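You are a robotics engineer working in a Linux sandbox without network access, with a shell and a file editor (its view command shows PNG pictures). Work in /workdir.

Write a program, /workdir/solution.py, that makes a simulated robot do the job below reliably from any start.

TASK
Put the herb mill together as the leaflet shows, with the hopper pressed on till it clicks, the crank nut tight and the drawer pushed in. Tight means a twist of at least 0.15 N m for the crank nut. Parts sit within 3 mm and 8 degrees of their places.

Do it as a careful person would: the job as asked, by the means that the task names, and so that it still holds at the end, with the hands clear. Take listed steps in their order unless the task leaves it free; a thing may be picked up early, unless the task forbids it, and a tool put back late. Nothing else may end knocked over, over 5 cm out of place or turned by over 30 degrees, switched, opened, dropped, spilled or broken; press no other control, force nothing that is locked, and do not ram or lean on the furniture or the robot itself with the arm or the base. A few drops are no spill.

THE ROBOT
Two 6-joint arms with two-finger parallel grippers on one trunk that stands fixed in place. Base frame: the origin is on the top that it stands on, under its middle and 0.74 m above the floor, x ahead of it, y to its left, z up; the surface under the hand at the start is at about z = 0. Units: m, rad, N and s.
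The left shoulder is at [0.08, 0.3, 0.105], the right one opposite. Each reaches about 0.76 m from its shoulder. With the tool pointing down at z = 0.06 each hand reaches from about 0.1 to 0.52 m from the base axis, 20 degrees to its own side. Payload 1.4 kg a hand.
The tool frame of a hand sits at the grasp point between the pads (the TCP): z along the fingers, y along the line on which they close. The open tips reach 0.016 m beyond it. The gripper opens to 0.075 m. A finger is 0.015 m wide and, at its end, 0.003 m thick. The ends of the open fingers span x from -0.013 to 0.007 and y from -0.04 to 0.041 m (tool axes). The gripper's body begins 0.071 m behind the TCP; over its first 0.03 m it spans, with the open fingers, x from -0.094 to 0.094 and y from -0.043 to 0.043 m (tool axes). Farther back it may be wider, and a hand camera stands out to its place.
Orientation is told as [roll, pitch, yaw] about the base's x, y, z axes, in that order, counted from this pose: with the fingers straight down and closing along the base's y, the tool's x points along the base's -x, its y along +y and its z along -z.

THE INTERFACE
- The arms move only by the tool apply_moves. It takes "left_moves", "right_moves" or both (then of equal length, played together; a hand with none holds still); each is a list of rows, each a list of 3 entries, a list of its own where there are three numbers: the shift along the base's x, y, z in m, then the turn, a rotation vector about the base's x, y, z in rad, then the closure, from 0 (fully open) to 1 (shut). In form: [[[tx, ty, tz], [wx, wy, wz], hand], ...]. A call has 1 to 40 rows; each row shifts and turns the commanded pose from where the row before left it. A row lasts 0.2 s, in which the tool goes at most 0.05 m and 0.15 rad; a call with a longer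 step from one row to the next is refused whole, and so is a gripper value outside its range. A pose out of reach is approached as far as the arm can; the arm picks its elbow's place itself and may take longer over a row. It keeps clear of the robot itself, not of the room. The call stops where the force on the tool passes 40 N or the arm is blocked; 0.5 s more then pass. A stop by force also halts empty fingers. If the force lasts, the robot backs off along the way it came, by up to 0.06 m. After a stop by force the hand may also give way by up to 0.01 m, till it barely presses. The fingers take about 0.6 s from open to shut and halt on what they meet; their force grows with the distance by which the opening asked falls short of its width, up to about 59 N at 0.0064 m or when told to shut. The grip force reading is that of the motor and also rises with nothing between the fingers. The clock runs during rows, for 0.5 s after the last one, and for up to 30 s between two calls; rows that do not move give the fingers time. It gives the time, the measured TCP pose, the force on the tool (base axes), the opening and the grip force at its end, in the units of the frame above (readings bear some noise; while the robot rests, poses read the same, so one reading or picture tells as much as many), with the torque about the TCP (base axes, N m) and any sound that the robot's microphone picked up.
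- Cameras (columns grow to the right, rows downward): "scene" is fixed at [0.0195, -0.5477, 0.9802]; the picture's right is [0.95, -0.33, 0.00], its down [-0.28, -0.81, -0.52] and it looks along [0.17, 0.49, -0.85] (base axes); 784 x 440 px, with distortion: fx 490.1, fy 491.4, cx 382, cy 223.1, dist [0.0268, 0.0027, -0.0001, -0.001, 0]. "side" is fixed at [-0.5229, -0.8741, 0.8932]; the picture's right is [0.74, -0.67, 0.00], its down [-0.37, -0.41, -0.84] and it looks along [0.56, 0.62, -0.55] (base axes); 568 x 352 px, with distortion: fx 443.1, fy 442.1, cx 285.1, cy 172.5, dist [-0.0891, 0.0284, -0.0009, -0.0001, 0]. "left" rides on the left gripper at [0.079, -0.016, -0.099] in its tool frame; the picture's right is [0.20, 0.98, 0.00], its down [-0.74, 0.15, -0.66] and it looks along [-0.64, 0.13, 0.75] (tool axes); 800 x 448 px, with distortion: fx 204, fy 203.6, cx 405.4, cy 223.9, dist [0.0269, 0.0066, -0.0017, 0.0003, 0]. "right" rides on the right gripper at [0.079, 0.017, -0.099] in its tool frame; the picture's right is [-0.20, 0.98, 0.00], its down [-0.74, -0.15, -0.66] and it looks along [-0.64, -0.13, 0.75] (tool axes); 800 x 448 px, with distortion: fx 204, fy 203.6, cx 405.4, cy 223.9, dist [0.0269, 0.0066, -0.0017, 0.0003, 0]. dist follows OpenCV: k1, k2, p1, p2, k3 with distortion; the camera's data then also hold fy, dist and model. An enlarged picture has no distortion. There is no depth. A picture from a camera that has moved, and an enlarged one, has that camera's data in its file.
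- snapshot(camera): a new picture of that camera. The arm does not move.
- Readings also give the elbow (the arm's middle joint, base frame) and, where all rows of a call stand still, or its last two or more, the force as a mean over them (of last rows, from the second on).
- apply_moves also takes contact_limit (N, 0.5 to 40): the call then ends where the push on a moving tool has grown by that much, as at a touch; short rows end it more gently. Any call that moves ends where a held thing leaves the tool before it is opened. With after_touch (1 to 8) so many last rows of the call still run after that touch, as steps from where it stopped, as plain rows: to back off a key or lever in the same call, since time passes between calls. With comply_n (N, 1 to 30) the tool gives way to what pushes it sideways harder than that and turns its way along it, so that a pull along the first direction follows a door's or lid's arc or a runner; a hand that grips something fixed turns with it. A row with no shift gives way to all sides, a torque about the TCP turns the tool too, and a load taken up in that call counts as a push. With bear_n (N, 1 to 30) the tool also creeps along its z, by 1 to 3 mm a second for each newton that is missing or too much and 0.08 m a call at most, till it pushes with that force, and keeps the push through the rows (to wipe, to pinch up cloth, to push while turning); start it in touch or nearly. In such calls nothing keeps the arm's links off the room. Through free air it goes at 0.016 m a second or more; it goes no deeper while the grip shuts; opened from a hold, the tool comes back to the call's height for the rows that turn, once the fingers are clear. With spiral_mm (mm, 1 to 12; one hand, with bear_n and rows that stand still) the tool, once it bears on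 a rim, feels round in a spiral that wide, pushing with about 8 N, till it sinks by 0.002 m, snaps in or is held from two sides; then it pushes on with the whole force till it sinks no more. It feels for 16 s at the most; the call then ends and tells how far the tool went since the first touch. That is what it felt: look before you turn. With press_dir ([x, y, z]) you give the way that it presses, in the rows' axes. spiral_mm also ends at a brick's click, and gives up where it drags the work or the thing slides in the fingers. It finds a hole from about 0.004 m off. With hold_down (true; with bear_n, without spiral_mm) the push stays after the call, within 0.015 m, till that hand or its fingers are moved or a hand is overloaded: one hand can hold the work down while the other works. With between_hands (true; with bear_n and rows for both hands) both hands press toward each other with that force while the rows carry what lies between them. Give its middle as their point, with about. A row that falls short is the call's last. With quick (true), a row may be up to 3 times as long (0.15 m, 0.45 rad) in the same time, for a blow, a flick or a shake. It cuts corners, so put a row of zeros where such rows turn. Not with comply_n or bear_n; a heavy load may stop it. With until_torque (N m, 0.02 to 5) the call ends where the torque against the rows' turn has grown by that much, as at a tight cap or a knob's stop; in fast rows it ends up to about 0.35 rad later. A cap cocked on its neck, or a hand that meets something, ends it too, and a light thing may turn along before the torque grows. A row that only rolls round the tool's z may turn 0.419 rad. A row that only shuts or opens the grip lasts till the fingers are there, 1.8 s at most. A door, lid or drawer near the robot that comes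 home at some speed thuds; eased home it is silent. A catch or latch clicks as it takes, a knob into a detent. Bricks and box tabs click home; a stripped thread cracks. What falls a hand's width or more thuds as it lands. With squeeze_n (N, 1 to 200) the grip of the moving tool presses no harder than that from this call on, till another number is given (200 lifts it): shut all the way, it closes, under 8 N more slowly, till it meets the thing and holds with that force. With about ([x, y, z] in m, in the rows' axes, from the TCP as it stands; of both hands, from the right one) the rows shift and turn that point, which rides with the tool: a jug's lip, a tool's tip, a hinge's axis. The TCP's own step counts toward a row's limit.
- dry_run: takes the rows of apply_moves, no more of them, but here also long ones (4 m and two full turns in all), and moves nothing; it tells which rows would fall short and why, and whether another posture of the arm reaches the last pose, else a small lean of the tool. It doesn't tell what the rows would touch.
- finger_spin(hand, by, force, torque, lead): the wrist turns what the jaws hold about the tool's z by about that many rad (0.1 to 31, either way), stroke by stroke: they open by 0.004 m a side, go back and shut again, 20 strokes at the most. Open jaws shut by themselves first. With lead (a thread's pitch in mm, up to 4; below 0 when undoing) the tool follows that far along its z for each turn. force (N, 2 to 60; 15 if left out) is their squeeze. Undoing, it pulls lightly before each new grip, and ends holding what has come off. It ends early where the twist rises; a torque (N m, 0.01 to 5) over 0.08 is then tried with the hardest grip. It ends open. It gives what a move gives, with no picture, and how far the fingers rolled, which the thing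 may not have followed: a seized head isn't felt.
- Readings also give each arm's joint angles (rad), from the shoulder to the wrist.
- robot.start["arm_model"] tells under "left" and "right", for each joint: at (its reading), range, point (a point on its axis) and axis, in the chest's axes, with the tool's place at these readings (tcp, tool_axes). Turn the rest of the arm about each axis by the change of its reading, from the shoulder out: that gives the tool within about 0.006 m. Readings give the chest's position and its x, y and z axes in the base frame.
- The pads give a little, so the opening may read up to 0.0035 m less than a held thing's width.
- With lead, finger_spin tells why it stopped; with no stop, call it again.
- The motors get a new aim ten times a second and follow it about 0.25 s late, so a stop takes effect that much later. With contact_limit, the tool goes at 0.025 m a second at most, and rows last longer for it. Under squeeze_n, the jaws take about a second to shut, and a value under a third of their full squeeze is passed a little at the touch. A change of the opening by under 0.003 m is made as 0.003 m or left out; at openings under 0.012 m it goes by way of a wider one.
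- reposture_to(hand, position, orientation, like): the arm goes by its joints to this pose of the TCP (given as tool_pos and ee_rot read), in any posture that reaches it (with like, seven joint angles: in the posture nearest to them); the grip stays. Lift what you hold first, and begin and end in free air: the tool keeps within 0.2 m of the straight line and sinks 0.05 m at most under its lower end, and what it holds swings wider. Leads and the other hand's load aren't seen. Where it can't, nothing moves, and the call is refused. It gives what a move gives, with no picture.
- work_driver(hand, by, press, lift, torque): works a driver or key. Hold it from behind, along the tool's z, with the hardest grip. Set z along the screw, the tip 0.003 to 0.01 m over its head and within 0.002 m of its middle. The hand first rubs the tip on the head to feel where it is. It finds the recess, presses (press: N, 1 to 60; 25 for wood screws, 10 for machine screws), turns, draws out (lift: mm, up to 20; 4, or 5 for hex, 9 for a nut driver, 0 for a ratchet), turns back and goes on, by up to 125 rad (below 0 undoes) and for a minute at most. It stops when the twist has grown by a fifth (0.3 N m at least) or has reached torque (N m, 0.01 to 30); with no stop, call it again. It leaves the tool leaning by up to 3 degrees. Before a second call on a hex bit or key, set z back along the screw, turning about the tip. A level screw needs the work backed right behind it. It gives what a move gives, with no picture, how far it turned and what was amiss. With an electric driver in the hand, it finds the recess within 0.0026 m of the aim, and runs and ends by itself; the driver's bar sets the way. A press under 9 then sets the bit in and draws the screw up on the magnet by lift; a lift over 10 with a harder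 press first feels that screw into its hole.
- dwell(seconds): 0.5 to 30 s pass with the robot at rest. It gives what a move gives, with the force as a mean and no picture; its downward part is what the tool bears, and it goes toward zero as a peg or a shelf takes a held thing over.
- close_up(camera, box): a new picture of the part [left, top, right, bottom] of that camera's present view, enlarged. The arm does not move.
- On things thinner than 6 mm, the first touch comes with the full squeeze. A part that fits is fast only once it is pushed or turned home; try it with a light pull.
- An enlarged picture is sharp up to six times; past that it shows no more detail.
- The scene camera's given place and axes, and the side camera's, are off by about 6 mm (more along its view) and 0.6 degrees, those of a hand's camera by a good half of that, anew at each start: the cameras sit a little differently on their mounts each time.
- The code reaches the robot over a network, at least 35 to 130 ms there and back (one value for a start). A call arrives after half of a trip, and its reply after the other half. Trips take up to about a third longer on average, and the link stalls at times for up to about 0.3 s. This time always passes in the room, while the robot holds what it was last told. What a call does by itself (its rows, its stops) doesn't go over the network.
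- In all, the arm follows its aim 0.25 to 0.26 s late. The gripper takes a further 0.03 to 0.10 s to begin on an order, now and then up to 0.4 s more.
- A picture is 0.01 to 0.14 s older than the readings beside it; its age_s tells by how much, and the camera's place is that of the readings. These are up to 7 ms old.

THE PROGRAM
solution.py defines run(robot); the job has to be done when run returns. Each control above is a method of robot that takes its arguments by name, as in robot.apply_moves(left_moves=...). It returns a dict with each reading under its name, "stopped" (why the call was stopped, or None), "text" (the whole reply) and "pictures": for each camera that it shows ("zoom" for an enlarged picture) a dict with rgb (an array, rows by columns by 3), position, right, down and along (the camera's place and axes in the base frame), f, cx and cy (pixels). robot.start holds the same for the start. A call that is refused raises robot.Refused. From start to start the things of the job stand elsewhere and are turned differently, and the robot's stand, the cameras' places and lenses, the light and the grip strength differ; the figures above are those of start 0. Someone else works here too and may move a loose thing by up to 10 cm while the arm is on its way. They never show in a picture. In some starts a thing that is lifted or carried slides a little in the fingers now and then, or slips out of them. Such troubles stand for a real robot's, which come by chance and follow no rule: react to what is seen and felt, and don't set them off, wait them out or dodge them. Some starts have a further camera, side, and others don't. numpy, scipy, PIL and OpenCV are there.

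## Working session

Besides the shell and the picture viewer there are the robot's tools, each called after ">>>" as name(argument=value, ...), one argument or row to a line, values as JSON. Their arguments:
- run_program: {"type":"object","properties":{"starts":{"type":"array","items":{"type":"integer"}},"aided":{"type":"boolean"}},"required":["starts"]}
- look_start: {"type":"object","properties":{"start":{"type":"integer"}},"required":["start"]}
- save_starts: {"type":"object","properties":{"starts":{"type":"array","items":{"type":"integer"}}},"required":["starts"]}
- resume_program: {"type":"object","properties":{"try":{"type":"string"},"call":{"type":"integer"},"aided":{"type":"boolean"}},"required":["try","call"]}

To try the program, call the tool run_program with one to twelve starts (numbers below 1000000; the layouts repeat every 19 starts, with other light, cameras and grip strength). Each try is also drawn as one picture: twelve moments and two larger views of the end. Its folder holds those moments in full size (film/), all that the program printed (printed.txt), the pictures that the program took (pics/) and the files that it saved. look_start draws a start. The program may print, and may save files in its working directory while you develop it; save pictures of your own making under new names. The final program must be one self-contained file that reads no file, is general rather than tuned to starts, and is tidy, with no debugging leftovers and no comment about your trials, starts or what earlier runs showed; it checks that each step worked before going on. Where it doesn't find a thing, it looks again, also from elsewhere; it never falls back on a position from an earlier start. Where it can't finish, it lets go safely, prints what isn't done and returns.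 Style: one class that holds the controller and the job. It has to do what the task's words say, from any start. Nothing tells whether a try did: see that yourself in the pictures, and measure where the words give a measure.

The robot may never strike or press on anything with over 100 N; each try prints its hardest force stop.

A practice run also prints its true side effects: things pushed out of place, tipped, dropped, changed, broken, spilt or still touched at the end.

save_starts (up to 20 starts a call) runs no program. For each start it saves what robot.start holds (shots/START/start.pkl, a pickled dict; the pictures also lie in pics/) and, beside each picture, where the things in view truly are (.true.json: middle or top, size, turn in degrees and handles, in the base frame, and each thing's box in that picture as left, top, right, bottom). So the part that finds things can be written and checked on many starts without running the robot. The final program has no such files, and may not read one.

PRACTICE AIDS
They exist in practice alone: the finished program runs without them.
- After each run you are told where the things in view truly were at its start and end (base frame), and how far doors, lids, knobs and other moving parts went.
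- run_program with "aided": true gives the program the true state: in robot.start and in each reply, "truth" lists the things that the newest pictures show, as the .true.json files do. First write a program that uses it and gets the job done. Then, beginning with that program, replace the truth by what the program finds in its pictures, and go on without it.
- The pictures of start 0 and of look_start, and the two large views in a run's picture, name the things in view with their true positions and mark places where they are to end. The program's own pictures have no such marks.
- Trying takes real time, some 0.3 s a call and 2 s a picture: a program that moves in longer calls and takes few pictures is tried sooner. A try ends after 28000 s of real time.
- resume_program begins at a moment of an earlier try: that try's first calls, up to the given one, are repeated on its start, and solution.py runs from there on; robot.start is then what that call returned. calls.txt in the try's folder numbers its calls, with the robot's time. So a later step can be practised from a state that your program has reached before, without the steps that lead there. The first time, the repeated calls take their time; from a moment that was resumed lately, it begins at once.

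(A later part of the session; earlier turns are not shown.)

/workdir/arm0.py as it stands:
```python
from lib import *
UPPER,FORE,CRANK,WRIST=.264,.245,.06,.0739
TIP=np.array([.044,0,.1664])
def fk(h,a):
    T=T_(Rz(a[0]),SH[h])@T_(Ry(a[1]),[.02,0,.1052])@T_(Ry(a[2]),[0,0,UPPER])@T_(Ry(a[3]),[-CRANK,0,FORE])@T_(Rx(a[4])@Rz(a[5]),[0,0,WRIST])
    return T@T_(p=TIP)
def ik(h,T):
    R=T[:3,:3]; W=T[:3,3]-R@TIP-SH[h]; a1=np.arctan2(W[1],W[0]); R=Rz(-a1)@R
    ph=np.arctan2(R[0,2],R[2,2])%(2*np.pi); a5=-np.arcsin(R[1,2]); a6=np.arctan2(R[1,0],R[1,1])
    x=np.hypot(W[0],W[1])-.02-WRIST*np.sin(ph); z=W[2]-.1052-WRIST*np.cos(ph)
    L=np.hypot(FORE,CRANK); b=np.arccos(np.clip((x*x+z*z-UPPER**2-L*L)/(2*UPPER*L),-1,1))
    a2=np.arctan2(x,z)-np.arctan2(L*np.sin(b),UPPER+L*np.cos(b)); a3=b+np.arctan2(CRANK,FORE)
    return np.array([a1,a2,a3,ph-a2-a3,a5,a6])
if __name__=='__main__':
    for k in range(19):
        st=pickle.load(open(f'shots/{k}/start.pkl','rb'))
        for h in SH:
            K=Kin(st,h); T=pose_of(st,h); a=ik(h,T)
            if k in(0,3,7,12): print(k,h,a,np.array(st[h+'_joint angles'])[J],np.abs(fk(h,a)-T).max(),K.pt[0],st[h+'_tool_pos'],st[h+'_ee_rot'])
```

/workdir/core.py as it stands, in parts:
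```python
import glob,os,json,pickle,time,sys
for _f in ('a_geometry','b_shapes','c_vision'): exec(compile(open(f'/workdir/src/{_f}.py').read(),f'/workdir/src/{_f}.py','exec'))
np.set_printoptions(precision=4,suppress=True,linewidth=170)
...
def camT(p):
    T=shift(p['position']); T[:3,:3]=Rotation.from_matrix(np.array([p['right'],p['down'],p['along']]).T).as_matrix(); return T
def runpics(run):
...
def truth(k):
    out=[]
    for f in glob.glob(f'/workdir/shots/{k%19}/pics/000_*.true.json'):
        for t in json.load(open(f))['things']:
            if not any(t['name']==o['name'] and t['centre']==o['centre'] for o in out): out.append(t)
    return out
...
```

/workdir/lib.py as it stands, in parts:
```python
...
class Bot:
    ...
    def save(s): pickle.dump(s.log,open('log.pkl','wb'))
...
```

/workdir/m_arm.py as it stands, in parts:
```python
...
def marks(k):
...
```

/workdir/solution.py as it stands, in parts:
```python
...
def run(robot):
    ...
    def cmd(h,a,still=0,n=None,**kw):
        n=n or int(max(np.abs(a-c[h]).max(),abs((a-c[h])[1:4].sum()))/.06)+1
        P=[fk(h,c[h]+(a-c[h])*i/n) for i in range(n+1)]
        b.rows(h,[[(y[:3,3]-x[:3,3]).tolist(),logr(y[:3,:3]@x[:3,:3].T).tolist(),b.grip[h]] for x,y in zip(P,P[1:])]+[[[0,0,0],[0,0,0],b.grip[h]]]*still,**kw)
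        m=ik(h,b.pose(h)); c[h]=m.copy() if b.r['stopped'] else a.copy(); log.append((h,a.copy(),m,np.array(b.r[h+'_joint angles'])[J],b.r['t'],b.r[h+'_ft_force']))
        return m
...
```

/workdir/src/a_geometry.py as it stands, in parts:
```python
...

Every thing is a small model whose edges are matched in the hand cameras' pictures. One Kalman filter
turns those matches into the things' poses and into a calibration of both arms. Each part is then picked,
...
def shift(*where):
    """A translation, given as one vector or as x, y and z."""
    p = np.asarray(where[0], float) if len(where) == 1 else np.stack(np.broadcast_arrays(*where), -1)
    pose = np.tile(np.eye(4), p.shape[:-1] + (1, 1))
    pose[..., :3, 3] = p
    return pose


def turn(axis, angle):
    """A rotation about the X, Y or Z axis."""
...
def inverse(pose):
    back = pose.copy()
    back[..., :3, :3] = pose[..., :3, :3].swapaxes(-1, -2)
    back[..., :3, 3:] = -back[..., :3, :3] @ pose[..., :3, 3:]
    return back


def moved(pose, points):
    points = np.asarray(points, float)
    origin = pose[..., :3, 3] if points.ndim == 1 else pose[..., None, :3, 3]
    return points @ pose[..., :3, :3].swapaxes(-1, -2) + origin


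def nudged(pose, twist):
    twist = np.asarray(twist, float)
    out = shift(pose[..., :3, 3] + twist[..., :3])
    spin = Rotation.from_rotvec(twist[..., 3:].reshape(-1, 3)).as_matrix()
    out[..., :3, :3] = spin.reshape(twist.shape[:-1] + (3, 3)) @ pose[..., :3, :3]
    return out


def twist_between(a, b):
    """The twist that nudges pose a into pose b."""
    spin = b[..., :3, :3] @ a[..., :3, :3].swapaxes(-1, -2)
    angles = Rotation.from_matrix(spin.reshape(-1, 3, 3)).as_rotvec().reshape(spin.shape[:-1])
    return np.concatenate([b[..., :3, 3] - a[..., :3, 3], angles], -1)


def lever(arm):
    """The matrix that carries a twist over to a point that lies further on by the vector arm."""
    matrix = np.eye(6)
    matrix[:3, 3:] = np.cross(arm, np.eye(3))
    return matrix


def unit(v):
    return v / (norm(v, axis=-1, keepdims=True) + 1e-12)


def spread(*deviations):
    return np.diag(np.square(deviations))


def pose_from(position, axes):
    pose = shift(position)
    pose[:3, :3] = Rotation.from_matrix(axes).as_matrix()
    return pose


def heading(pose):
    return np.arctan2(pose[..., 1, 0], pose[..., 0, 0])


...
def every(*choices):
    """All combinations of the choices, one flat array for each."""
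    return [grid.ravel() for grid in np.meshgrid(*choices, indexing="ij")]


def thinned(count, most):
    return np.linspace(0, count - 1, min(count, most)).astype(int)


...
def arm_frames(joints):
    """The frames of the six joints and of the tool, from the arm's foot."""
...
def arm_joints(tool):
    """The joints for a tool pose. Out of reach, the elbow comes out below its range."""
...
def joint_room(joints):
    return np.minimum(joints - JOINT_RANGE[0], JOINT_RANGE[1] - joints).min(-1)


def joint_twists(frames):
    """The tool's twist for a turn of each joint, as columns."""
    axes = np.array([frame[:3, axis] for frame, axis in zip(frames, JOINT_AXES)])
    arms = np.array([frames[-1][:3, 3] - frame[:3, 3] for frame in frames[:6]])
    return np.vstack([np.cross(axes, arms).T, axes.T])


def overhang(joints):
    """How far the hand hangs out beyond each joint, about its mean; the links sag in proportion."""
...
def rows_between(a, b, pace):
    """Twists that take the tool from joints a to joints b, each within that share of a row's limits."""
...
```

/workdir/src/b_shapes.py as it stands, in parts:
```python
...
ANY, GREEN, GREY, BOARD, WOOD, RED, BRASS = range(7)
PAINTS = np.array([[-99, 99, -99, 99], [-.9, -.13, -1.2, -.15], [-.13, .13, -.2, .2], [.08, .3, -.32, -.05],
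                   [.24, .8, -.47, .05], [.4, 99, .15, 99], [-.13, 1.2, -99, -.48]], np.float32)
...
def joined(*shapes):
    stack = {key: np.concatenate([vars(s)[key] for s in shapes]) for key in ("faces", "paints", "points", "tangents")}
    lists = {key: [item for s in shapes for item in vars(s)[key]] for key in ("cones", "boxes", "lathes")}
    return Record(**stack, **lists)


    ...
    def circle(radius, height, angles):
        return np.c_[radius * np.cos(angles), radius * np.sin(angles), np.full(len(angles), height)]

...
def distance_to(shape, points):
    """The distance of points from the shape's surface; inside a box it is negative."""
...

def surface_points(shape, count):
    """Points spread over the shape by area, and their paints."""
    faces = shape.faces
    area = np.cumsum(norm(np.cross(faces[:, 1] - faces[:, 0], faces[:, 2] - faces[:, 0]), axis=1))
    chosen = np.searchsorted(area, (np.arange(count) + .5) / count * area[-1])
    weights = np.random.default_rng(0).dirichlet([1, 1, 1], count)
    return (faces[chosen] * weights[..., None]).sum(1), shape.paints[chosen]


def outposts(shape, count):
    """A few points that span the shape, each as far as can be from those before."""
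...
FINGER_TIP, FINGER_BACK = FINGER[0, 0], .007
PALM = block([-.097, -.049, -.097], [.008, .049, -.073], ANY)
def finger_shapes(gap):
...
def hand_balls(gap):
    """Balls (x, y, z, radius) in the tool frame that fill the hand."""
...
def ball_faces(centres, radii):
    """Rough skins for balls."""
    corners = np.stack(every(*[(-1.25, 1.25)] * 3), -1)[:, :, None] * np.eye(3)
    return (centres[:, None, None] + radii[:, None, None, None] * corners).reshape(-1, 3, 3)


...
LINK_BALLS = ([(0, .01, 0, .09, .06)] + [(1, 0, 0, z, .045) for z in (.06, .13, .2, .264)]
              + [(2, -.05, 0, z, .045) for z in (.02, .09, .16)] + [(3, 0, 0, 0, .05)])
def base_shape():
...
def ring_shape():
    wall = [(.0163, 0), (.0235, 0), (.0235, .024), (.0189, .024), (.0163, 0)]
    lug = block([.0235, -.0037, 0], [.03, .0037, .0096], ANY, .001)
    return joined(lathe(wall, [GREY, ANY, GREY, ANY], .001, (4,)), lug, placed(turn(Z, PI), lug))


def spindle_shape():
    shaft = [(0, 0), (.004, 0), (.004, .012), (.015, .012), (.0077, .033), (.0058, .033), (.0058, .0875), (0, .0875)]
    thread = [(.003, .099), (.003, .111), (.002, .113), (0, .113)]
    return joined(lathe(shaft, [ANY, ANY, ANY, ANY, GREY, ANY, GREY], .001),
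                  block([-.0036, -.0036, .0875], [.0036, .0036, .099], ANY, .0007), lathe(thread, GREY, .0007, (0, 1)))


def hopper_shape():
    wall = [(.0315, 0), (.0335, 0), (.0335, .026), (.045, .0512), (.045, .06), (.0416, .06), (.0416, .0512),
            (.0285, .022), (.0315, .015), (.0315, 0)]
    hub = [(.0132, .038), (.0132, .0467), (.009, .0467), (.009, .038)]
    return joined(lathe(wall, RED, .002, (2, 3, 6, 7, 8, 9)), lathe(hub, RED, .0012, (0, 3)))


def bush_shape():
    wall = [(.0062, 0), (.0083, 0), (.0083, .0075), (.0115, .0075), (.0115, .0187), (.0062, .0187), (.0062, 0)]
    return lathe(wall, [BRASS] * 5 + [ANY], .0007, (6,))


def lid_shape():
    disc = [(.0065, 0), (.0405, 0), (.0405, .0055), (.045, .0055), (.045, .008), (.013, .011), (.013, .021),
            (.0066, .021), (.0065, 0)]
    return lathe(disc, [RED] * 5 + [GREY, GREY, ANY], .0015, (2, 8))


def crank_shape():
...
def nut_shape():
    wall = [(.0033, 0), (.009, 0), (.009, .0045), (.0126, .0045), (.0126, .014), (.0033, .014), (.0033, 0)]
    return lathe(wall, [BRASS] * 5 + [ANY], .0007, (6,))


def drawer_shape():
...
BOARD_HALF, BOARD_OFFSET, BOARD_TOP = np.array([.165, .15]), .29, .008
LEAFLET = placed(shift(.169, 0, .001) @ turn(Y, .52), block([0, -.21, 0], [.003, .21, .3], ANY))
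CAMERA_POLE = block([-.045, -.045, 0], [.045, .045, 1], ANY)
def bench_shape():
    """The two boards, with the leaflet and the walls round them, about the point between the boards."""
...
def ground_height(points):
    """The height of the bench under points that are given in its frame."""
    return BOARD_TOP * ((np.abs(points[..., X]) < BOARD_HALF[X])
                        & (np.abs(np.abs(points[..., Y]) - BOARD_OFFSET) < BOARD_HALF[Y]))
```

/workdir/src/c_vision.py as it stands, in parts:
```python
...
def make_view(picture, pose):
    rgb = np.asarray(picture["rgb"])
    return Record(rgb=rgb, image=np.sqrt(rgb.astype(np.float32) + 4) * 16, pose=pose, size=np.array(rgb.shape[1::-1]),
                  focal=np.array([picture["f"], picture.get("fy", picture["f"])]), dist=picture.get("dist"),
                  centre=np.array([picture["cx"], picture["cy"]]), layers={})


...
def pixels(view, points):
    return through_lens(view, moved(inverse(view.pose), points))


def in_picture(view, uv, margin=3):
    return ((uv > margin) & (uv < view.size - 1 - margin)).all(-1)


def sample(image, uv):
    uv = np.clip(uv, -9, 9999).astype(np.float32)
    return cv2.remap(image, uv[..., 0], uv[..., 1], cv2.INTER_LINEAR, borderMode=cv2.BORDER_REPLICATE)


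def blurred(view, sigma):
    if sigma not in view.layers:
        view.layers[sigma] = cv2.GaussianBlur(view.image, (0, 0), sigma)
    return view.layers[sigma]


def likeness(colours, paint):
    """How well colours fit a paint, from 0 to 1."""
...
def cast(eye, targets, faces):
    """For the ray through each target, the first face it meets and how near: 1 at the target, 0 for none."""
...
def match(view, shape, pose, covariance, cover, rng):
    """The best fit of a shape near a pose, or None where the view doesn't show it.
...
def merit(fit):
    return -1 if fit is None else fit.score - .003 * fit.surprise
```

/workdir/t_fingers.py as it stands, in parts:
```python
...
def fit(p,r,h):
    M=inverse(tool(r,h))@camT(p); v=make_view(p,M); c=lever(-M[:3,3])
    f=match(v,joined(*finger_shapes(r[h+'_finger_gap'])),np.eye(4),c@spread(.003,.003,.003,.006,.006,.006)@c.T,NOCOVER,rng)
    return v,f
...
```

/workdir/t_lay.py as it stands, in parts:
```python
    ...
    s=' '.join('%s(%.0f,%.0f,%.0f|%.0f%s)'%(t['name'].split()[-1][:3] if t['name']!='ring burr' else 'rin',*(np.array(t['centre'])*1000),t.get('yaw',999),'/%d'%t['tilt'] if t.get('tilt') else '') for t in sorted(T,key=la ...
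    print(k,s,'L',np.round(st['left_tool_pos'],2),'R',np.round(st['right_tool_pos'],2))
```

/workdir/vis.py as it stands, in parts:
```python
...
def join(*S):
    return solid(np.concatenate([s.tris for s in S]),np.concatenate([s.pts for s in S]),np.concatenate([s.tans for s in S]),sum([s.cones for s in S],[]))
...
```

```bash
cd /workdir; cat > src/d_search.py <<'E'

# ---------------------------------------------------------------- searching the bench

CELL, LAYER, LAYERS = .004, .008, 15
AREA = np.meshgrid(np.arange(-68, 92) * CELL, np.arange(-136, 136) * CELL, indexing="ij")


def bench_guess(views):
    """Where the two boards lie, from their colour against the table's."""
    outer = np.array([(x, y) for x in (-1, -.5, 0, .5, 1) for y in (-1, -.5, 0, .5, 1) if 1 in (abs(x), abs(y))])
    probes = [np.vstack([outer * (BOARD_HALF + margin) + [0, side * BOARD_OFFSET] for side in (1, -1)])
              for margin in (-.02, .02)]
    x, y, yaw = every(np.arange(.28, .42, .01), np.arange(-.25, .4, .01), [-.05, 0, .05])
    poses = shift(x, y, 0) @ turn(Z, yaw)
    rating = np.zeros(len(poses))
    for view in views:
        board, green = (likeness(blurred(view, 1.2), paint) for paint in (BOARD, GREEN))
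        for points, sign in zip(probes, (1, -1)):
            uv = pixels(view, moved(poses, np.c_[points, np.zeros(len(points))]))
            rating += sign * (sample(board - green, uv) * in_picture(view, uv)).sum(1)
    return poses[rating.argmax()]


def add_to_volume(volume, view, cover):
    """Adds a view's colours to the cells over the bench, in whose frame the view and its cover are given.

    The volume holds a weighted sum for each paint; that for ANY is the sum of the weights.
    """
    points = np.stack(np.broadcast_arrays(*AREA, np.arange(LAYERS)[:, None, None] * LAYER), -1)
    points[..., Z] += ground_height(points)
    eye, coarse = view.pose[:3, 3], points[1::3, 2::4, 2::4]
    free = np.array([cv2.erode(np.float32(cast(eye, layer.reshape(-1, 3), cover)[1] == 0).reshape(layer.shape[:2]),
                               cv2.getStructuringElement(cv2.MORPH_CROSS, (3, 3))) for layer in coarse])
    free = free.repeat(3, 0).repeat(4, 1).repeat(4, 2)
    for k, layer in enumerate(points):
        uv, rays = pixels(view, layer), unit(eye - layer)
        sharpness = np.minimum(1, .0015 * view.focal[0] / norm(eye - layer, axis=-1))
        weight = free[k] * in_picture(view, uv) * sharpness * np.clip(rays[..., Z] * 2 - .4, 0, 1)
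        colours = sample(blurred(view, .7), uv)
        for paint in range(len(PAINTS)):
            volume[paint, k] += weight * likeness(colours, paint)


def colour_probes(shape):
    """Points on the shape with their paints and a positive weight, and points round it with a negative one."""
    points, paints = surface_points(shape, 300)
    eyes = [(0, 0, 9), (7, 0, 9), (-7, 0, 9), (0, 7, 9), (0, -7, 9)]
    seen = sum(cast(np.array(eye), points, shape.faces)[1] < 1.00005 for eye in eyes)
    keep = np.flatnonzero((seen >= 2) & (paints != ANY))
    keep = keep[thinned(len(keep), 36)]
    around = np.random.default_rng(0).uniform(points.min(0) - [.02, .02, 0], points.max(0) + [.02, .02, 0], (900, 3))
    gaps = cdist(around[:, :2], points[:, :2]).min(1)
    around = around[(gaps > .009) & (gaps < .018)][:36]
    nearest = keep[cdist(around, points[keep]).argmin(1)]
    weights = np.r_[np.full(len(keep), 1 / len(keep)), np.full(len(around), -.8 / len(around))]
    return np.vstack([points[keep], around]), np.r_[paints[keep], paints[nearest]], weights


def sweep(colours, shape, headings):
    """For each cell of the bench, how well the shape fits the colours there at best, and at which heading."""
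    points, paints, weights = colour_probes(shape)
    rows, columns = AREA[0].shape
    pad = int(norm(points[:, :2], axis=1).max() / CELL) + 2
    padded = np.pad(colours, ((0, 0), (0, 0), (pad, pad), (pad, pad)))
    ratings = []
    for angle in headings:
        cells = np.round(moved(turn(Z, angle), points) / [CELL, CELL, LAYER]).astype(int) + [pad, pad, 0]
        ratings.append(sum(np.float32(weight) * padded[paint, np.clip(k, 0, LAYERS - 1), i:i + rows, j:j + columns]
                           for (i, j, k), paint, weight in zip(cells, paints, weights)))
    return np.max(ratings, 0), headings[np.argmax(ratings, 0)]


def looking_postures(rng):
    """A stock of arm postures to take pictures from."""
    joints = rng.uniform([-2, -1, .7, -.2, -.6, -1.8], [2, 1.1, 2.4, 1.1, .6, 1.8], (60000, 6))
    joints[:, 3] = PI - joints[:, 1:4].sum(1)
    joints = joints[joint_room(joints) > .12]
    tools = arm_frames(joints)[-1]
    return joints[(tools[:, Z, 3] > .05) & (tools[:, Z, 3] < .36) & (norm(tools[:, :2, 3], axis=1) > .17)]


def in_sight(cameras, points):
    """Which points each pose of a hand camera has in its picture, and not behind its own hand."""
    x, y, z = np.moveaxis(moved(inverse(cameras), points), -1, 0)
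    return (np.abs(x) < 1.5 * z) & (np.abs(y) < .95 * z) & ((y < -.2 * z) | (np.abs(x) > z))
E
cat > src/f_state.py <<'E'

# ---------------------------------------------------------------- the builder

class Setback(Exception):
    """A step went wrong in a way that another try may mend."""


class MillBuilder:
    """Keeps track of the arms and the things, moves the arms, and builds the mill."""

    def __init__(self, robot):
        self.robot, self.rng = robot, np.random.default_rng(0)
        self.postures = looking_postures(self.rng)
        self.things, self.doubt = {}, np.zeros((0, 0))
        self.lenses, self.fitted = {}, []
        for side in SIDES:
            self.put(side + " foot", FEET[side], spread(.005, .004, .003, .008, .012, .001))
            hand = self.put(side, np.eye(4), spread(*np.repeat([.03, DRIFT, .02, .0015], 6)))
            hand.parent, hand.flaws = side + " foot", np.r_[np.zeros(18), BACKLASH].reshape(4, 6)
            hand.reading = self.joints_read(side, robot.start)
            hand.aim, hand.sense, hand.closure = hand.reading, np.zeros(6), 0.
        self.read(robot.start)
        for eye in (*SIDES, "scene"):
            picture = robot.start["pictures"][eye]
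            pose = pose_from(picture["position"], np.transpose([picture[key] for key in ("right", "down", "along")]))
            shift_error, turn_error = (.003, .007) if eye in SIDES else (.008, .012)
            self.put(eye + " camera", pose, spread(*[shift_error] * 3, *[turn_error] * 3), eye if eye in SIDES else None)
            self.lenses[eye] = make_view(picture, pose)

    # ------------------------------------------------------------ the filter

    def put(self, name, pose, covariance, parent=None, shape=None):
        """Starts afresh on a thing at a pose in the room; from now on it rides with the parent."""
        if name not in self.things:
            size = len(self.doubt)
            self.things[name] = Record(at=slice(size, size + len(covariance)), twists=np.eye(6), shape=None)
            self.doubt = block_diag(self.doubt, covariance)
        thing, frame = self.things[name], self.pose(parent)
        thing.pose, thing.parent, thing.shape = inverse(frame) @ pose, parent, shape or thing.shape
        self.doubt[thing.at], self.doubt[:, thing.at] = 0, 0
        self.loosen(name, covariance)
        return thing

    def loosen(self, name, covariance):
        """Adds doubt, given in the room's axes, to a thing that may have shifted."""
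        thing = self.things[name]
        axes = np.kron(np.eye(len(covariance) // 3), self.pose(thing.parent)[:3, :3])
        self.doubt[thing.at, thing.at] += axes.T @ covariance @ axes

    def pose(self, name):
        return np.eye(4) if name is None else self.pose(self.things[name].parent) @ self.things[name].pose

    def slopes(self, name, point):
        """How the filter's state twists a thing about a point."""
        if name is None:
            return np.zeros((6, len(self.doubt)))
        thing = self.things[name]
        slopes = self.slopes(thing.parent, point)
        axes = np.kron(np.eye(2), self.pose(thing.parent)[:3, :3])
        slopes[:, thing.at] += lever(point - self.pose(name)[:3, 3]) @ axes @ thing.twists
        return slopes

    def against(self, name, other):
        """The slopes and the covariance of a thing's pose against another thing."""
        point = self.pose(name)[:3, 3]
        slopes = self.slopes(name, point) - self.slopes(other, point)
        return slopes, slopes @ self.doubt @ slopes.T + 1e-12 * np.eye(6)

    def absorb(self, name, camera, fit):
        """Takes a match into the filter."""
        gain = self.doubt @ self.against(name, camera)[0].T
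        change = gain @ np.linalg.solve(fit.covariance, twist_between(self.pose(name), fit.pose))
        self.doubt -= gain @ np.linalg.solve(np.eye(6) + fit.information @ fit.covariance, fit.information) @ gain.T
        self.doubt = (self.doubt + self.doubt.T) / 2
        for key, thing in self.things.items():
            if key in SIDES:
                thing.flaws = thing.flaws + change[thing.at].reshape(4, 6)
                self.refresh(thing)
            else:
                thing.pose = nudged(thing.pose, change[thing.at])

    @staticmethod
    def flaw_shares(joints, sense):
        """How much a joint's offset, drift, sag and backlash each add to its reading."""
        return np.array([np.ones(6), np.ones(6), overhang(joints), sense])

    def refresh(self, hand):
        shares = self.flaw_shares(hand.reading, hand.sense)
        hand.joints = hand.reading + (shares * hand.flaws).sum(0)
        frames = arm_frames(hand.joints)
        hand.pose, hand.twists = frames[-1], np.tile(joint_twists(frames), 4) * shares.ravel()

    @staticmethod
    def joints_read(side, reply):
        tool = pose_from(reply[side + "_tool_pos"], Rotation.from_euler("xyz", reply[side + "_ee_rot"]).as_matrix())
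        return arm_joints(inverse(FEET[side]) @ tool @ FINGERS_DOWN)

    def read(self, reply):
        """Takes in the readings. The farther an arm has moved, the more of its joints' drift is new."""
        for side in SIDES:
            hand, reading = self.things[side], self.joints_read(side, reply)
            kept = np.exp(-norm(reading - hand.reading) / .6)
            drift = slice(hand.at.start + 6, hand.at.start + 12)
            self.doubt[drift] *= kept
            self.doubt[:, drift] *= kept
            self.doubt[drift, drift] += (1 - kept ** 2) * DRIFT ** 2 * np.eye(6)
            hand.flaws[1] *= kept
            hand.reading, hand.gap = reading, max(0, reply[side + "_finger_gap"])
            hand.shape = joined(*finger_shapes(hand.gap))
            self.refresh(hand)

    def held_by(self, side):
        return next((name for name in PARTS if name in self.things and self.things[name].parent == side), None)

    def known_things(self):
        return [name for name, thing in self.things.items() if thing.shape and name not in SIDES]
E
cat > src/g_motion.py <<'E'

    # ------------------------------------------------------------ moving

    def joints_for(self, side, tools):
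        return arm_joints(inverse(self.pose(side + " foot")) @ tools)

    def tools_at(self, side, joints):
        return self.pose(side + " foot") @ arm_frames(joints)[-1]

    def send(self, side, twists, **options):
        """Plays rows on one arm, up to a stop."""
        hand = self.things[side]
        rows = [[twist[:3].tolist(), twist[3:].tolist(), float(hand.closure)] for twist in twists]
        for first in range(0, len(rows), 40):
            for twist in twists[first:first + 40]:
                hand.aim = arm_joints(nudged(arm_frames(hand.aim)[-1], twist))
            reply = self.robot.apply_moves(**{side + "_moves": rows[first:first + 40]}, **options)
            self.read(reply)
            if reply["stopped"]:
                hand.aim = hand.reading
                break
        return reply

    def drive(self, side, path, pace=.75, **options):
        """Takes an arm along a path of true joint values, aiming past each by the lag that friction causes."""
        hand = self.things[side]
        aim, here, twists = hand.aim, hand.joints, []
        for joints in path:
            moving = np.abs(joints - here) > .0015
            hand.sense = np.where(moving, np.sign(joints - here), hand.sense)
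            wanted = joints - (self.flaw_shares(joints, hand.sense) * hand.flaws).sum(0)
            following = np.where(moving, wanted + hand.sense * LAG, aim)
            twists += list(rows_between(aim, following, pace))
            aim, here = following, np.where(moving, joints, here)
        reply = self.send(side, twists, **options)
        if reply["stopped"] and not options:
            raise Setback(f"the {side} arm was {reply['stopped']}")
        return reply

    def line(self, side, goal, step=.01, **options):
        """Takes a hand straight to a pose."""
        start = self.pose(side)
        twist = twist_between(start, goal)
        count = int(max(norm(twist[:3]), .1 * norm(twist[3:])) / step) + 1
        path = self.joints_for(side, nudged(start, np.outer(np.arange(1, count + 1) / count, twist)))
        if joint_room(path).min() < 0:
            raise Setback(f"the {side} hand can't reach that far")
        return self.drive(side, path, **options)

    def rise(self, side, height):
        """Lifts a hand straight up, leaning it outward where the arm needs that."""
        tool, path = self.pose(side), []
        while tool[Z, 3] < height:
            out = unit((tool[:3, 3] - FEET[side][:3, 3]) * [1, 1, 0])
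            choices = nudged(shift(.01 * UP) @ tool, np.outer(np.arange(0, .3, .02), np.r_[0, 0, 0, np.cross(out, UP)]))
            joints = self.joints_for(side, choices)
            best = np.minimum(joint_room(joints), .08).argmax()
            if joint_room(joints[best]) < -.05:
                break
            tool = choices[best]
            path.append(joints[best])
        if path:
            self.drive(side, path[1::2] + path[-1:])

    def fingers(self, side, gap, **options):
        """Sets the gripper and returns its opening."""
        self.things[side].closure = np.clip(1 - gap / FULL_GAP, 0, 1)
        self.send(side, np.zeros((2, 6)), **options)
        return self.things[side].gap

    def balls(self, side, joints, gap=None, load=None):
        """The centres and radii of balls that fill an arm and its load, and the room that each should have."""
        frames = [self.pose(side + " foot") @ frame for frame in arm_frames(joints)]
        local = hand_balls(self.things[side].gap if gap is None else gap)
        wishes = np.clip(.003 + .2 * (FINGER_TIP - local[:, Z]), 0, .02)
        if load is not None:
            local, wishes = np.vstack([local, np.c_[load, np.zeros(len(load))]]), np.r_[wishes, np.full(len(load), .008)]
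        centres = [moved(frames[-1], local[:, :3])] + [moved(frames[joint], [centre]) for joint, *centre, _ in LINK_BALLS]
        return (np.concatenate(centres, -2), np.r_[local[:, 3], [ball[-1] for ball in LINK_BALLS]],
                np.r_[wishes, np.full(len(LINK_BALLS), .025)])

    def load(self, side):
        """Points that span what a hand holds, in its frame."""
        name = self.held_by(side)
        return moved(self.things[name].pose, PARTS[name].hull) if name else None

    def obstacles(self, *ignored):
        return [(self.pose(name), self.things[name].shape) for name in self.known_things()
                if name not in ignored and self.things[name].parent not in SIDES]

    def clearance(self, side, joints, obstacles, gap=None, load=None, margin=0., other=()):
        """The room round an arm at each of the joints, as a share of what it should have, up to 1.

        Other lists joints of the other arm to keep off. Till the parts are all found, any place may hold one.
        """
        centres, radii, wishes = self.balls(side, joints, gap, load)
        points = centres.reshape(-1, 3)
        if all(name in self.known_things() for name in PARTS):
            room = points[:, Z] - ground_height(moved(inverse(self.pose("bench")), points))
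        else:
            room = points[:, Z] - TALLEST_PART * (norm(points[:, :2] - FEET[side][:2, 3], axis=1) > .12)
        for pose, shape in obstacles + [(np.eye(4), CAMERA_POLE)]:
            local = moved(inverse(pose), points)
            near = norm(local, axis=1) < reach_of(shape) + .09
            room[near] = np.minimum(room[near], distance_to(shape, local[near]))
        for posture in other:
            theirs, sizes, _ = self.balls(OTHER[side], posture, load=self.load(OTHER[side]))
            near = np.flatnonzero(cdist(points, theirs[sizes > .03]).min(1) < .2)
            room[near] = np.minimum(room[near], (cdist(points[near], theirs) - sizes).min(1) - .01)
        return np.minimum(1, ((room.reshape(centres.shape[:-1]) - radii) / np.maximum(wishes, margin)).min(-1))

    def route(self, side, goal):
        """A clear path to the joints: straight if that will do, else by way of raised postures."""
        start, obstacles = self.things[side].joints, self.obstacles()

        def room(joints):
            return self.clearance(side, joints, obstacles, load=self.load(side), margin=.025,
                                  other=[self.things[OTHER[side]].joints])

        ends = room(np.array([start, goal]))
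        raising = self.rng.uniform([-.2, -.6, -.4, -.3, -.2, -.2], [.2, 0, .3, .3, .2, .2], (60, 2, 6))
        detours = [start, goal] + raising * np.geomspace(.15, 1.8, 60)[:, None, None]
        for corners in [[], *detours[joint_room(detours).min(1) > .06]]:
            path = np.array([start, *corners, goal])
            steps = np.vstack([np.linspace(a, b, int(norm(b - a) / .05) + 2) for a, b in zip(path, path[1:])])
            needed = np.minimum.reduce([np.minimum(.8, end - .1 + 2 * norm(steps - joints, axis=1))
                                        for end, joints in zip(ends, (start, goal))])
            if all((room(steps[first::4]) > needed[first::4]).all() for first in (2, 0, 1, 3) if first < len(steps)):
                return path[1:]
        return None

    def travel(self, side, goal):
        path = self.route(side, goal)
        if path is None:
            self.rest(OTHER[side])
            self.rise(side, self.pose(side)[Z, 3] + .04)
            path = self.route(side, goal)
        if path is None:
            raise Setback(f"the {side} arm finds no clear way")
        self.drive(side, path)

    def rest(self, side):
        """Draws an arm back over its own side of the bench."""
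        if norm(self.things[side].joints - REST) > .1 and (path := self.route(side, REST)) is not None:
            self.drive(side, path)

    def make_room(self, side, postures):
        """Has the other arm keep off these joints of an arm."""
        if self.clearance(OTHER[side], self.things[OTHER[side]].joints[None], [], margin=.04, other=postures)[0] < 1:
            self.rest(OTHER[side])
E
cat > src/h_looking.py <<'E'

    # ------------------------------------------------------------ looking

    def arm_faces(self, side, joints, eye, gap=None):
        """The skin of an arm, but for what lies round a camera at the eye."""
        gap = self.things[side].gap if gap is None else gap
        centres, radii, _ = self.balls(side, joints, gap)
        bulky = (radii > .03) & (norm(centres - eye, axis=1) > .05)
        hand = joined(*finger_shapes(gap), PALM).faces
        return np.concatenate([moved(self.tools_at(side, joints), hand), ball_faces(centres[bulky], radii[bulky])])

    def cover(self, eye, points, ignored=(), postures=None):
        """The faces that may hide the points from the eye."""
        postures = {side: self.things[side].joints for side in SIDES} | (postures or {})
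        faces = np.concatenate([self.arm_faces(side, joints, eye) for side, joints in postures.items() if side not in ignored]
                               + [moved(self.pose(name), self.things[name].shape.faces)
                                  for name in self.known_things() if name not in ignored] + [CAMERA_POLE.faces])
        middle, centres = points.mean(0), faces.mean(1)
        radius, length = norm(points - middle, axis=1).max(), norm(middle - eye)
        along = np.clip((centres - eye) @ (middle - eye) / length ** 2, 0, 1)
        aside = norm(centres - eye - np.outer(along, middle - eye), axis=1)
        return faces[aside < 1.3 * radius * along + norm(faces - centres[:, None], axis=2).max(1)]

    def snapshot(self, eye):
        return make_view(self.robot.snapshot(camera=eye)["pictures"][eye], self.pose(eye + " camera"))

    def enlarged(self, eye, points, margin):
        """An enlarged view of the points and of a margin round them, or None if they are out of the picture."""
        lens = self.lenses[eye]
        lens.pose = self.pose(eye + " camera")
        uv = pixels(lens, (points[:, None] + margin * np.vstack([np.eye(3), -np.eye(3)])).reshape(-1, 3))
        if in_picture(lens, uv).mean() < .3:
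            return None
        low, high = np.clip([uv.min(0), uv.max(0)], 0, lens.size)
        half = lens.size * np.clip(((high - low) / lens.size).max(), 1 / 6, 1) / 2
        middle = np.clip((low + high) / 2, half, lens.size - half)
        reply = self.robot.close_up(camera=eye, box=np.r_[middle - half, middle + half].astype(int).tolist())
        return make_view(reply["pictures"]["zoom"], lens.pose)

    def try_match(self, view, eye, name):
        view.pose, pose, shape = self.pose(eye + " camera"), self.pose(name), self.things[name].shape
        cover = self.cover(view.pose[:3, 3], moved(pose, shape.points), [name])
        return match(view, shape, pose, self.against(name, eye + " camera")[1], cover, self.rng)

    def measure(self, view, eye, name):
        """Matches a thing in a view; tells whether it is there, and if so, takes that into the filter."""
        fit = self.try_match(view, eye, name) if view else None
        if merit(fit) > LEAST_MERIT:
            self.absorb(name, eye + " camera", fit)
        return merit(fit) > LEAST_MERIT

    def view_of(self, eye, *names):
        hulls = np.vstack([moved(self.pose(name), PARTS[name].hull) for name in names])
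        doubt = max(np.trace(self.against(name, eye + " camera")[1][:3, :3]) for name in names)
        return self.enlarged(eye, hulls, .003 + 1.5 * np.sqrt(doubt))

    def look(self, eye, *names):
        """Measures parts in one enlarged picture; tells for each whether it was seen."""
        view = self.view_of(eye, *names)
        return [self.measure(view, eye, name) for name in names]

    def take_vantage(self, side, rate, points=None, ignored=(), beside=None):
        """Moves a hand to the clear posture whose camera pose rates best and from which the points show.

        Beside lists joints of the other arm, which will be at the first of them for the picture.
        """
        hand, obstacles = self.things[side], self.obstacles()
        beside = [self.things[OTHER[side]].joints] if beside is None else beside
        postures = np.vstack([hand.joints, self.postures])
        cameras = self.tools_at(side, postures) @ self.things[side + " camera"].pose
        rating = rate(cameras) / (1 + .15 * norm(postures - hand.joints, axis=1))
        order = np.argsort(-rating)[:400]
        order = order[rating[order] > 0]
        for batch in np.split(order, range(25, len(order), 25)):
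            room = self.clearance(side, postures[batch], obstacles, load=self.load(side), margin=.025, other=beside)
            for k in batch[room > .9]:
                eye = cameras[k, :3, 3]
                if points is not None:
                    cover = self.cover(eye, points, ignored, {side: postures[k], OTHER[side]: beside[0]})
                    if len(cover) and (cast(eye, points, cover)[1] > 1.01).mean() > .2:
                        continue
                if k == 0:
                    return True
                if (path := self.route(side, postures[k])) is not None:
                    self.drive(side, path)
                    return True
        return False

    def face(self, side, points, ignored=(), distance=.2, elevation=.9, across=None, beside=None):
        """Turns a hand's camera on the points from about a distance and elevation, and across another eye's view."""
        def rate(cameras):
            rays = cameras[:, :3, 3] - points.mean(0)
            misfit = np.log(norm(rays, axis=1) / distance) ** 2 + 3 * (np.arcsin(unit(rays)[:, Z]) - elevation) ** 2
            if across is not None:
                misfit += 2 * (unit(rays) @ unit(across - points.mean(0))) ** 4
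            return in_sight(cameras, points[thinned(len(points), 6)]).all(1) * np.exp(-misfit)

        return self.take_vantage(side, rate, points, ignored, beside)

    def nearer_side(self, point):
        return min(SIDES, key=lambda side: norm(FEET[side][:3, 3] - point))

    def get_bearings(self):
        """Lifts the hands, sets the hand cameras by their fingers and finds the bench."""
        self.put("bench", bench_guess(list(self.lenses.values())), spread(.025, .025, 1e-4, 1e-4, 1e-4, .05),
                 shape=bench_shape())
        for side in SIDES:
            self.rise(side, .19)
            self.fingers(side, FULL_GAP)
            tips = moved(self.pose(side), [(0, y, z) for y in (-.05, .05) for z in (FINGER_TIP, -.03)])
            self.measure(self.enlarged(side, tips, .004), side, side)
        for side in SIDES:
            self.rest(side)
        views = {eye: self.snapshot(eye) for eye in ("scene", *SIDES)}
        self.put("bench", bench_guess([*views.values(), *self.lenses.values()]), spread(.015, .015, 1e-4, 1e-4, 1e-4, .04))
        for eye, view in views.items():
            self.measure(view, eye, "bench")

    def scan(self, places, count):
        """Takes wide pictures that cover the places, and returns the colours over the bench."""
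        volume, seen = np.zeros((len(PAINTS), LAYERS, *AREA[0].shape), np.float32), np.zeros(len(places))

        def quality(cameras):
            rays = (cameras[:, None, :3, 3] - places).astype(np.float32)
            away = norm(rays, axis=2)
            return in_sight(cameras, places) * np.clip(rays[..., Z] / away * 2 - .6, 0, 1) * np.minimum(1, .3 / away)

        def note(eye):
            view = self.snapshot(eye)
            self.measure(view, eye, "bench")
            camera, into = self.pose(eye + " camera"), inverse(self.pose("bench"))
            arms = [moved(into, self.arm_faces(side, self.things[side].joints, camera[:3, 3])) for side in SIDES]
            view.pose = into @ camera
            add_to_volume(volume, view, np.concatenate([*arms, LEAFLET.faces, moved(into, CAMERA_POLE.faces)]))

        for side in SIDES:
            own = np.array([self.nearer_side(place) == side for place in places])
            for _ in range(round(count * own.mean())):
                if self.take_vantage(side, lambda cameras: quality(cameras) @ (np.exp(-seen) * (.3 + own))):
                    note(side)
                    seen += quality(self.pose(side + " camera")[None])[0]
            self.rest(side)
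        note("scene")
        return volume / (volume[ANY] + .3)
E
cat > src/e_parts.py <<'E'

# ---------------------------------------------------------------- the parts

TALLEST_PART = .125
REST = np.array([0, -.55, 1.75, 1.3, 0, 0])
LEAST_MERIT = .25


def part(shape):
    return Record(shape=shape, hull=outposts(shape, 20))


PARTS = {"base": part(base_shape()), "ring": part(ring_shape()), "spindle": part(spindle_shape()), "hopper": part(hopper_shape()),
         "bush": part(bush_shape()), "lid": part(lid_shape()), "crank": part(crank_shape()), "nut": part(nut_shape()), "drawer": part(drawer_shape())}
E
python3 - <<'E'
s=open('/workdir/src/b_shapes.py').read()
s=s.replace('''def surface_points(''','''def reach_of(shape):
    return norm(shape.faces, axis=2).max()


def surface_points(''')
open('/workdir/src/b_shapes.py','w').write(s)
s=open('/workdir/core.py').read()
s=s.replace("for _f in ('a_geometry','b_shapes','c_vision'): exec(compile(open(f'/workdir/src/{_f}.py').read(),f'/workdir/src/{_f}.py','exec'))",
"exec(compile(''.join(open(f).read() for f in sorted(glob.glob('/workdir/src/*.py'))),'/workdir/v/all.py','exec'))\nopen('/workdir/v/all.py','w').write(''.join(open(f).read() for f in sorted(glob.glob('/workdir/src/*.py'))))")
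open('/workdir/core.py','w').write(s)
E
python3 - <<'E'
import os,sys; os.chdir('/workdir'); sys.path.insert(0,'.')
from core import *
print(arm_frames(REST)[-1]); print(len(looking_postures(np.random.default_rng(0))))
for k in range(19):
    st=pickle.load(open(f'shots/{k}/start.pkl','rb'))
    t=time.time(); b=MillBuilder(Record(start=st)); g=bench_guess(list(b.lenses.values()))
    c=np.mean([t['centre'] for t in truth(k) if t['name']=='parts board'],0); yaw=[t['yaw'] for t in truth(k) if t['name']=='parts board'][0]+90
    print(k,(g[:2,3]-c[:2])*1000,np.degrees(heading(g))-yaw,'%.2f'%(time.time()-t))
E
```

```text
[[-0.8011  0.      0.5985  0.1972]
 [ 0.      1.      0.      0.    ]
 [-0.5985  0.     -0.8011  0.2561]
 [ 0.      0.      0.      1.    ]]
19780
0 [3. 3.] 0.0 0.08
1 [ 20. -15.] 1.0 0.08
2 [ 23. -12.] -1.8647889756541165 0.08
3 [10.5  6. ] -0.1352110243458835 0.07
4 [14. 12.] 0.0 0.07
5 [-3.5  4. ] 1.1352110243458835 0.07
6 [ 1.5 -5. ] -0.1352110243458835 0.06
7 [-2.5 -2. ] 0.1352110243458835 0.07
8 [14.  2.] 0.0 0.07
9 [ 23.5 -10.5] -0.8647889756541165 0.07
10 [ 0. -2.] -1.8647889756541165 0.07
11 [-19.5  -0.5] -1.0 0.07
12 [11.5 -2. ] -0.8647889756541165 0.07
13 [-7. -4.] 1.0 0.07
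14 [ 4. 12.] 0.0 0.07
15 [ 14. -18.] 0.0 0.07
16 [6. 0.] 1.8647889756541165 0.07
17 [13.5  7. ] -0.8647889756541165 0.07
18 [-17.  -3.] 1.8647889756541165 0.07
```

```bash
cd /workdir; cat > dev_tail.py <<'E'


# ================================================================ DEV
import os, pickle, time, json, glob
np.set_printoptions(precision=1, suppress=True, linewidth=200)
START = int(os.getcwd().split('start')[-1].split('_')[0]) if 'start' in os.getcwd() else 0

class Proxy:
    def __init__(s, robot): s._r, s.n, s.t, s.start, s.Refused, s.truth = robot, 0, 0, robot.start, robot.Refused, {}
    def __getattr__(s, k):
        def f(**a):
            s.n += 1; r = getattr(s._r, k)(**a); s.t = r.get('t', s.t); s.last = r
            for t in (r.get('truth') or []): s.truth[t['name']] = t
            extra = [l for l in r['text'].split('\n') if not l.startswith(('t:', 'left_', 'right_', 'chest', 'taken')) and 'joints allow' not in l and 'of its own' not in l and l.strip()]
            if extra and k not in ('snapshot', 'close_up'): LOG(s, 'REPLY', extra)
            return r
        return f

def LOG(robot, *a):
    with open('log.txt', 'a') as f: print('%4d %6.1f' % (robot.n, robot.t), *a, file=f)

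class Dev(MillBuilder):
    def __init__(s, robot, resume=None):
        robot = Proxy(robot); s.moves = []; s.k = 0
        os.makedirs('ov', exist_ok=True)
        if resume:
            s.__dict__.update(pickle.load(open(resume, 'rb'))); s.robot = robot; s.postures = looking_postures(np.random.default_rng(0))
            robot.n = int(resume.split('_')[-1][:-4])
            for n, t in s.things.items():
                if n in PARTS and t.shape: t.shape = PARTS[n].shape
        else: super().__init__(robot)
    def log(s, *a): LOG(s.robot, *a)
    def checkpoint(s, tag):
        for v in s.lenses.values(): v.layers = {}
        pickle.dump({k: v for k, v in s.__dict__.items() if k not in ('robot', 'postures', 'moves')}, open(f'ck_{tag}_{s.robot.n}.pkl', 'wb'))
    def try_match(s, view, eye, name):
        prior = s.pose(name); cov = s.against(name, eye + ' camera')[1]; fit = super().try_match(view, eye, name)
        if fit is None: s.log('  match', eye, name, None); return fit
        s.log('  match', eye, name, 'score %.2f sur %.0f n %d' % (fit.score, fit.surprise, len(fit.marks.points)), 'd', twist_between(prior, fit.pose) * 1000, 'sd', np.sqrt(np.diag(cov)) * 1000, 'px/mm %.1f' % (fit.marks.scale / 1000))
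        view.__dict__.setdefault('drawn', []).append((pixels(view, moved(fit.pose, fit.marks.points)), fit.score, name, merit(fit)))
        im = view.rgb[..., ::-1].copy(); best = {}
        for d in view.drawn:
            if d[2] not in best or d[3] > best[d[2]][3]: best[d[2]] = d
        for uv, sc, _, _ in best.values():
            for u in uv: cv2.circle(im, tuple(int(round(a * 16)) for a in np.clip(u, -99, 9999)), 16, (255, 255, 0) if sc > .3 else (255, 0, 255), -1, cv2.LINE_AA, 4)
        view.__dict__.setdefault('n', s.robot.n)
        cv2.putText(im, '%d %s ' % (view.n, eye[0]) + ' '.join('%s %.2f' % (d[2], d[1]) for d in best.values()), (4, 28), 0, 1, (0, 255, 255), 2)
        cv2.imwrite('ov/%04d.jpg' % view.n, im)
        return fit
    def drive(s, side, path, *a, **k):
        h = s.things[side]; before = (h.reading.copy(), h.aim.copy(), h.sense.copy()); goal = s.tools_at(side, path[-1]); p0 = s.pose(side)
        try: return super().drive(side, path, *a, **k)
        finally:
            s.moves.append((side, *before, h.reading.copy(), h.aim.copy(), h.sense.copy(), path[-1] - h.joints, dict(k)))
            s.log('drive', side, 'by', (goal - p0)[:3, 3] * 1000, 'to', goal[:3, 3] * 1000, 'err', twist_between(goal, s.pose(side)) * 1000, 'dq', (h.joints - path[-1]) * 1000, 'F', np.array(s.robot.last[side + '_ft_force']), k or '')
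    def finish(s): pickle.dump(s.moves, open('moves.pkl', 'wb')); s.log('cpu', time.process_time())
E
cat > build.py <<'E'
import sys,glob
src=''.join(open(f).read() for f in sorted(glob.glob('/workdir/src/*.py')))
if len(sys.argv)>1:
    src+=open('/workdir/dev_tail.py').read()+'\n'+open(sys.argv[1]).read()
open('/workdir/solution.py','w').write(src); compile(src,'solution.py','exec'); print(len(src.split('\n')),'lines')
E
mkdir -p exp; cat > exp/e1.py <<'E'
def run(robot):
    b=Dev(robot)
    try:
        b.get_bearings()
        x,y=every(np.arange(-.22,.34,.06),np.arange(-.48,.49,.06)); keep=(x<.17)|(np.abs(y)>.2)
        places=moved(b.pose('bench'),np.c_[x,y,0*x][keep])
        vol=b.scan(places,8)
        b.checkpoint('scan'); np.save('vol.npy',vol.astype(np.float16))
        print('bench',b.pose('bench')[:3,3]*1000,np.degrees(heading(b.pose('bench'))),b.robot.t)
    finally: b.finish()
E
python3 build.py exp/e1.py
```

```text
1274 lines
```

>>> run_program(
  starts=[0,3],
)

```text
start 0: the program ran to its end; ended at 38 s after 30 calls; force stops 0; side effects: none; picture: runs/009_start0/film.png
truly, at the start (base frame, m): mill base middle [0.356, -0.025, 0.035], turned -60.0 degrees; ring burr middle [0.2, 0.041, 0.012], turned -126.0 degrees; burr spindle middle [0.13, 0.167, 0.056], turned 5.0 degrees; bearing bush middle [0.327, -0.212, 0.018], turned -63.0 degrees; hopper lid middle [0.378, -0.376, 0.019], turned 75.0 degrees; mill crank middle [0.145, -0.132, 0.017], turned 58.0 degrees; mill drawer middle [0.37, 0.364, 0.027], turned 150.0 degrees; mill hopper middle [0.253, 0.221, 0.038], turned -71.0 degrees; crank nut middle [0.293, -0.415, 0.015], turned -161.0 degrees; parts board middle [0.316, 0.277, 0.009], turned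 -90.0 degrees; parts board middle [0.318, -0.303, 0.004], turned -90.0 degrees; leaflet middle [0.578, -0.012, 0.133], turned -90.0 degrees
truly, at the end (base frame, m): mill base middle [0.356, -0.025, 0.035], turned -60.0 degrees; ring burr middle [0.2, 0.041, 0.012], turned -126.0 degrees; burr spindle middle [0.13, 0.167, 0.056], turned 5.0 degrees; bearing bush middle [0.327, -0.212, 0.018], turned -63.0 degrees; hopper lid middle [0.378, -0.376, 0.019], turned 75.0 degrees; mill crank middle [0.145, -0.132, 0.017], turned 58.0 degrees; mill drawer middle [0.37, 0.364, 0.027], turned 150.0 degrees; mill hopper middle [0.253, 0.221, 0.038], turned -71.0 degrees; crank nut middle [0.293, -0.415, 0.015], turned -161.0 degrees; parts board middle [0.318, -0.303, 0.004], turned -90.0 degrees; parts board middle [0.316, 0.277, 0.009], turned -90.0 degrees
bench [317.1 -16.1   0. ] -0.22439171201936084 38.0

start 3: the program ran to its end; ended at 36 s after 30 calls; force stops 0; side effects: none; picture: runs/009_start3/film.png
truly, at the start (base frame, m): mill base middle [0.388, 0.204, 0.035], turned 2.0 degrees; ring burr middle [0.184, 0.342, 0.02], turned -145.0 degrees; burr spindle middle [0.36, 0.403, 0.064], turned -171.0 degrees; bearing bush middle [0.356, 0.054, 0.018], turned 158.0 degrees; hopper lid middle [0.187, 0.057, 0.016], turned -12.0 degrees; mill crank middle [0.387, -0.077, 0.025], turned -8.0 degrees; mill drawer middle [0.482, 0.488, 0.027], turned 101.0 degrees; mill hopper middle [0.451, 0.609, 0.038], turned 73.0 degrees; crank nut middle [0.494, -0.122, 0.015], turned -37.0 degrees; parts board middle [0.314, 0.494, 0.009], turned -87.0 degrees; parts board middle [0.345, -0.086, 0.004], turned -87.0 degrees; washing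 tub middle [0.296, -0.585, 0.03], turned -90.0 degrees; tea towel middle [0.279, -0.604, 0.028], its own corners [[0.287, -0.505, 0.009], [0.387, -0.548, 0.005], [0.343, -0.604, 0.035], [0.163, -0.596, 0.005]], 17% lying open
truly, at the end (base frame, m): mill base middle [0.388, 0.204, 0.035], turned 2.0 degrees; ring burr middle [0.184, 0.342, 0.02], turned -145.0 degrees; burr spindle middle [0.36, 0.403, 0.064], turned -171.0 degrees; bearing bush middle [0.356, 0.054, 0.018], turned 158.0 degrees; hopper lid middle [0.187, 0.057, 0.016], turned -12.0 degrees; mill crank middle [0.387, -0.077, 0.025], turned -8.0 degrees; mill drawer middle [0.482, 0.488, 0.027], turned 101.0 degrees; mill hopper middle [0.451, 0.609, 0.038], turned 73.0 degrees; crank nut middle [0.494, -0.122, 0.015], turned -37.0 degrees; parts board middle [0.314, 0.494, 0.009], turned -87.0 degrees; parts board middle [0.345, -0.086, 0.004], turned -87.0 degrees; washing tub middle [0.296, -0.585, 0.03], turned -90.0 degrees; tea towel middle [0.279, -0.604, 0.028], its own corners [[0.287, -0.505, 0.009], [0.387, -0.548, 0.005], [0.343, -0.604, 0.035], [0.163, -0.596, 0.005]], 17% lying open; leaflet middle [0.591, 0.218, 0.133], turned -87.0 degrees
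bench [331.2 199.8  -0. ] 2.54260659170916 36.0
```

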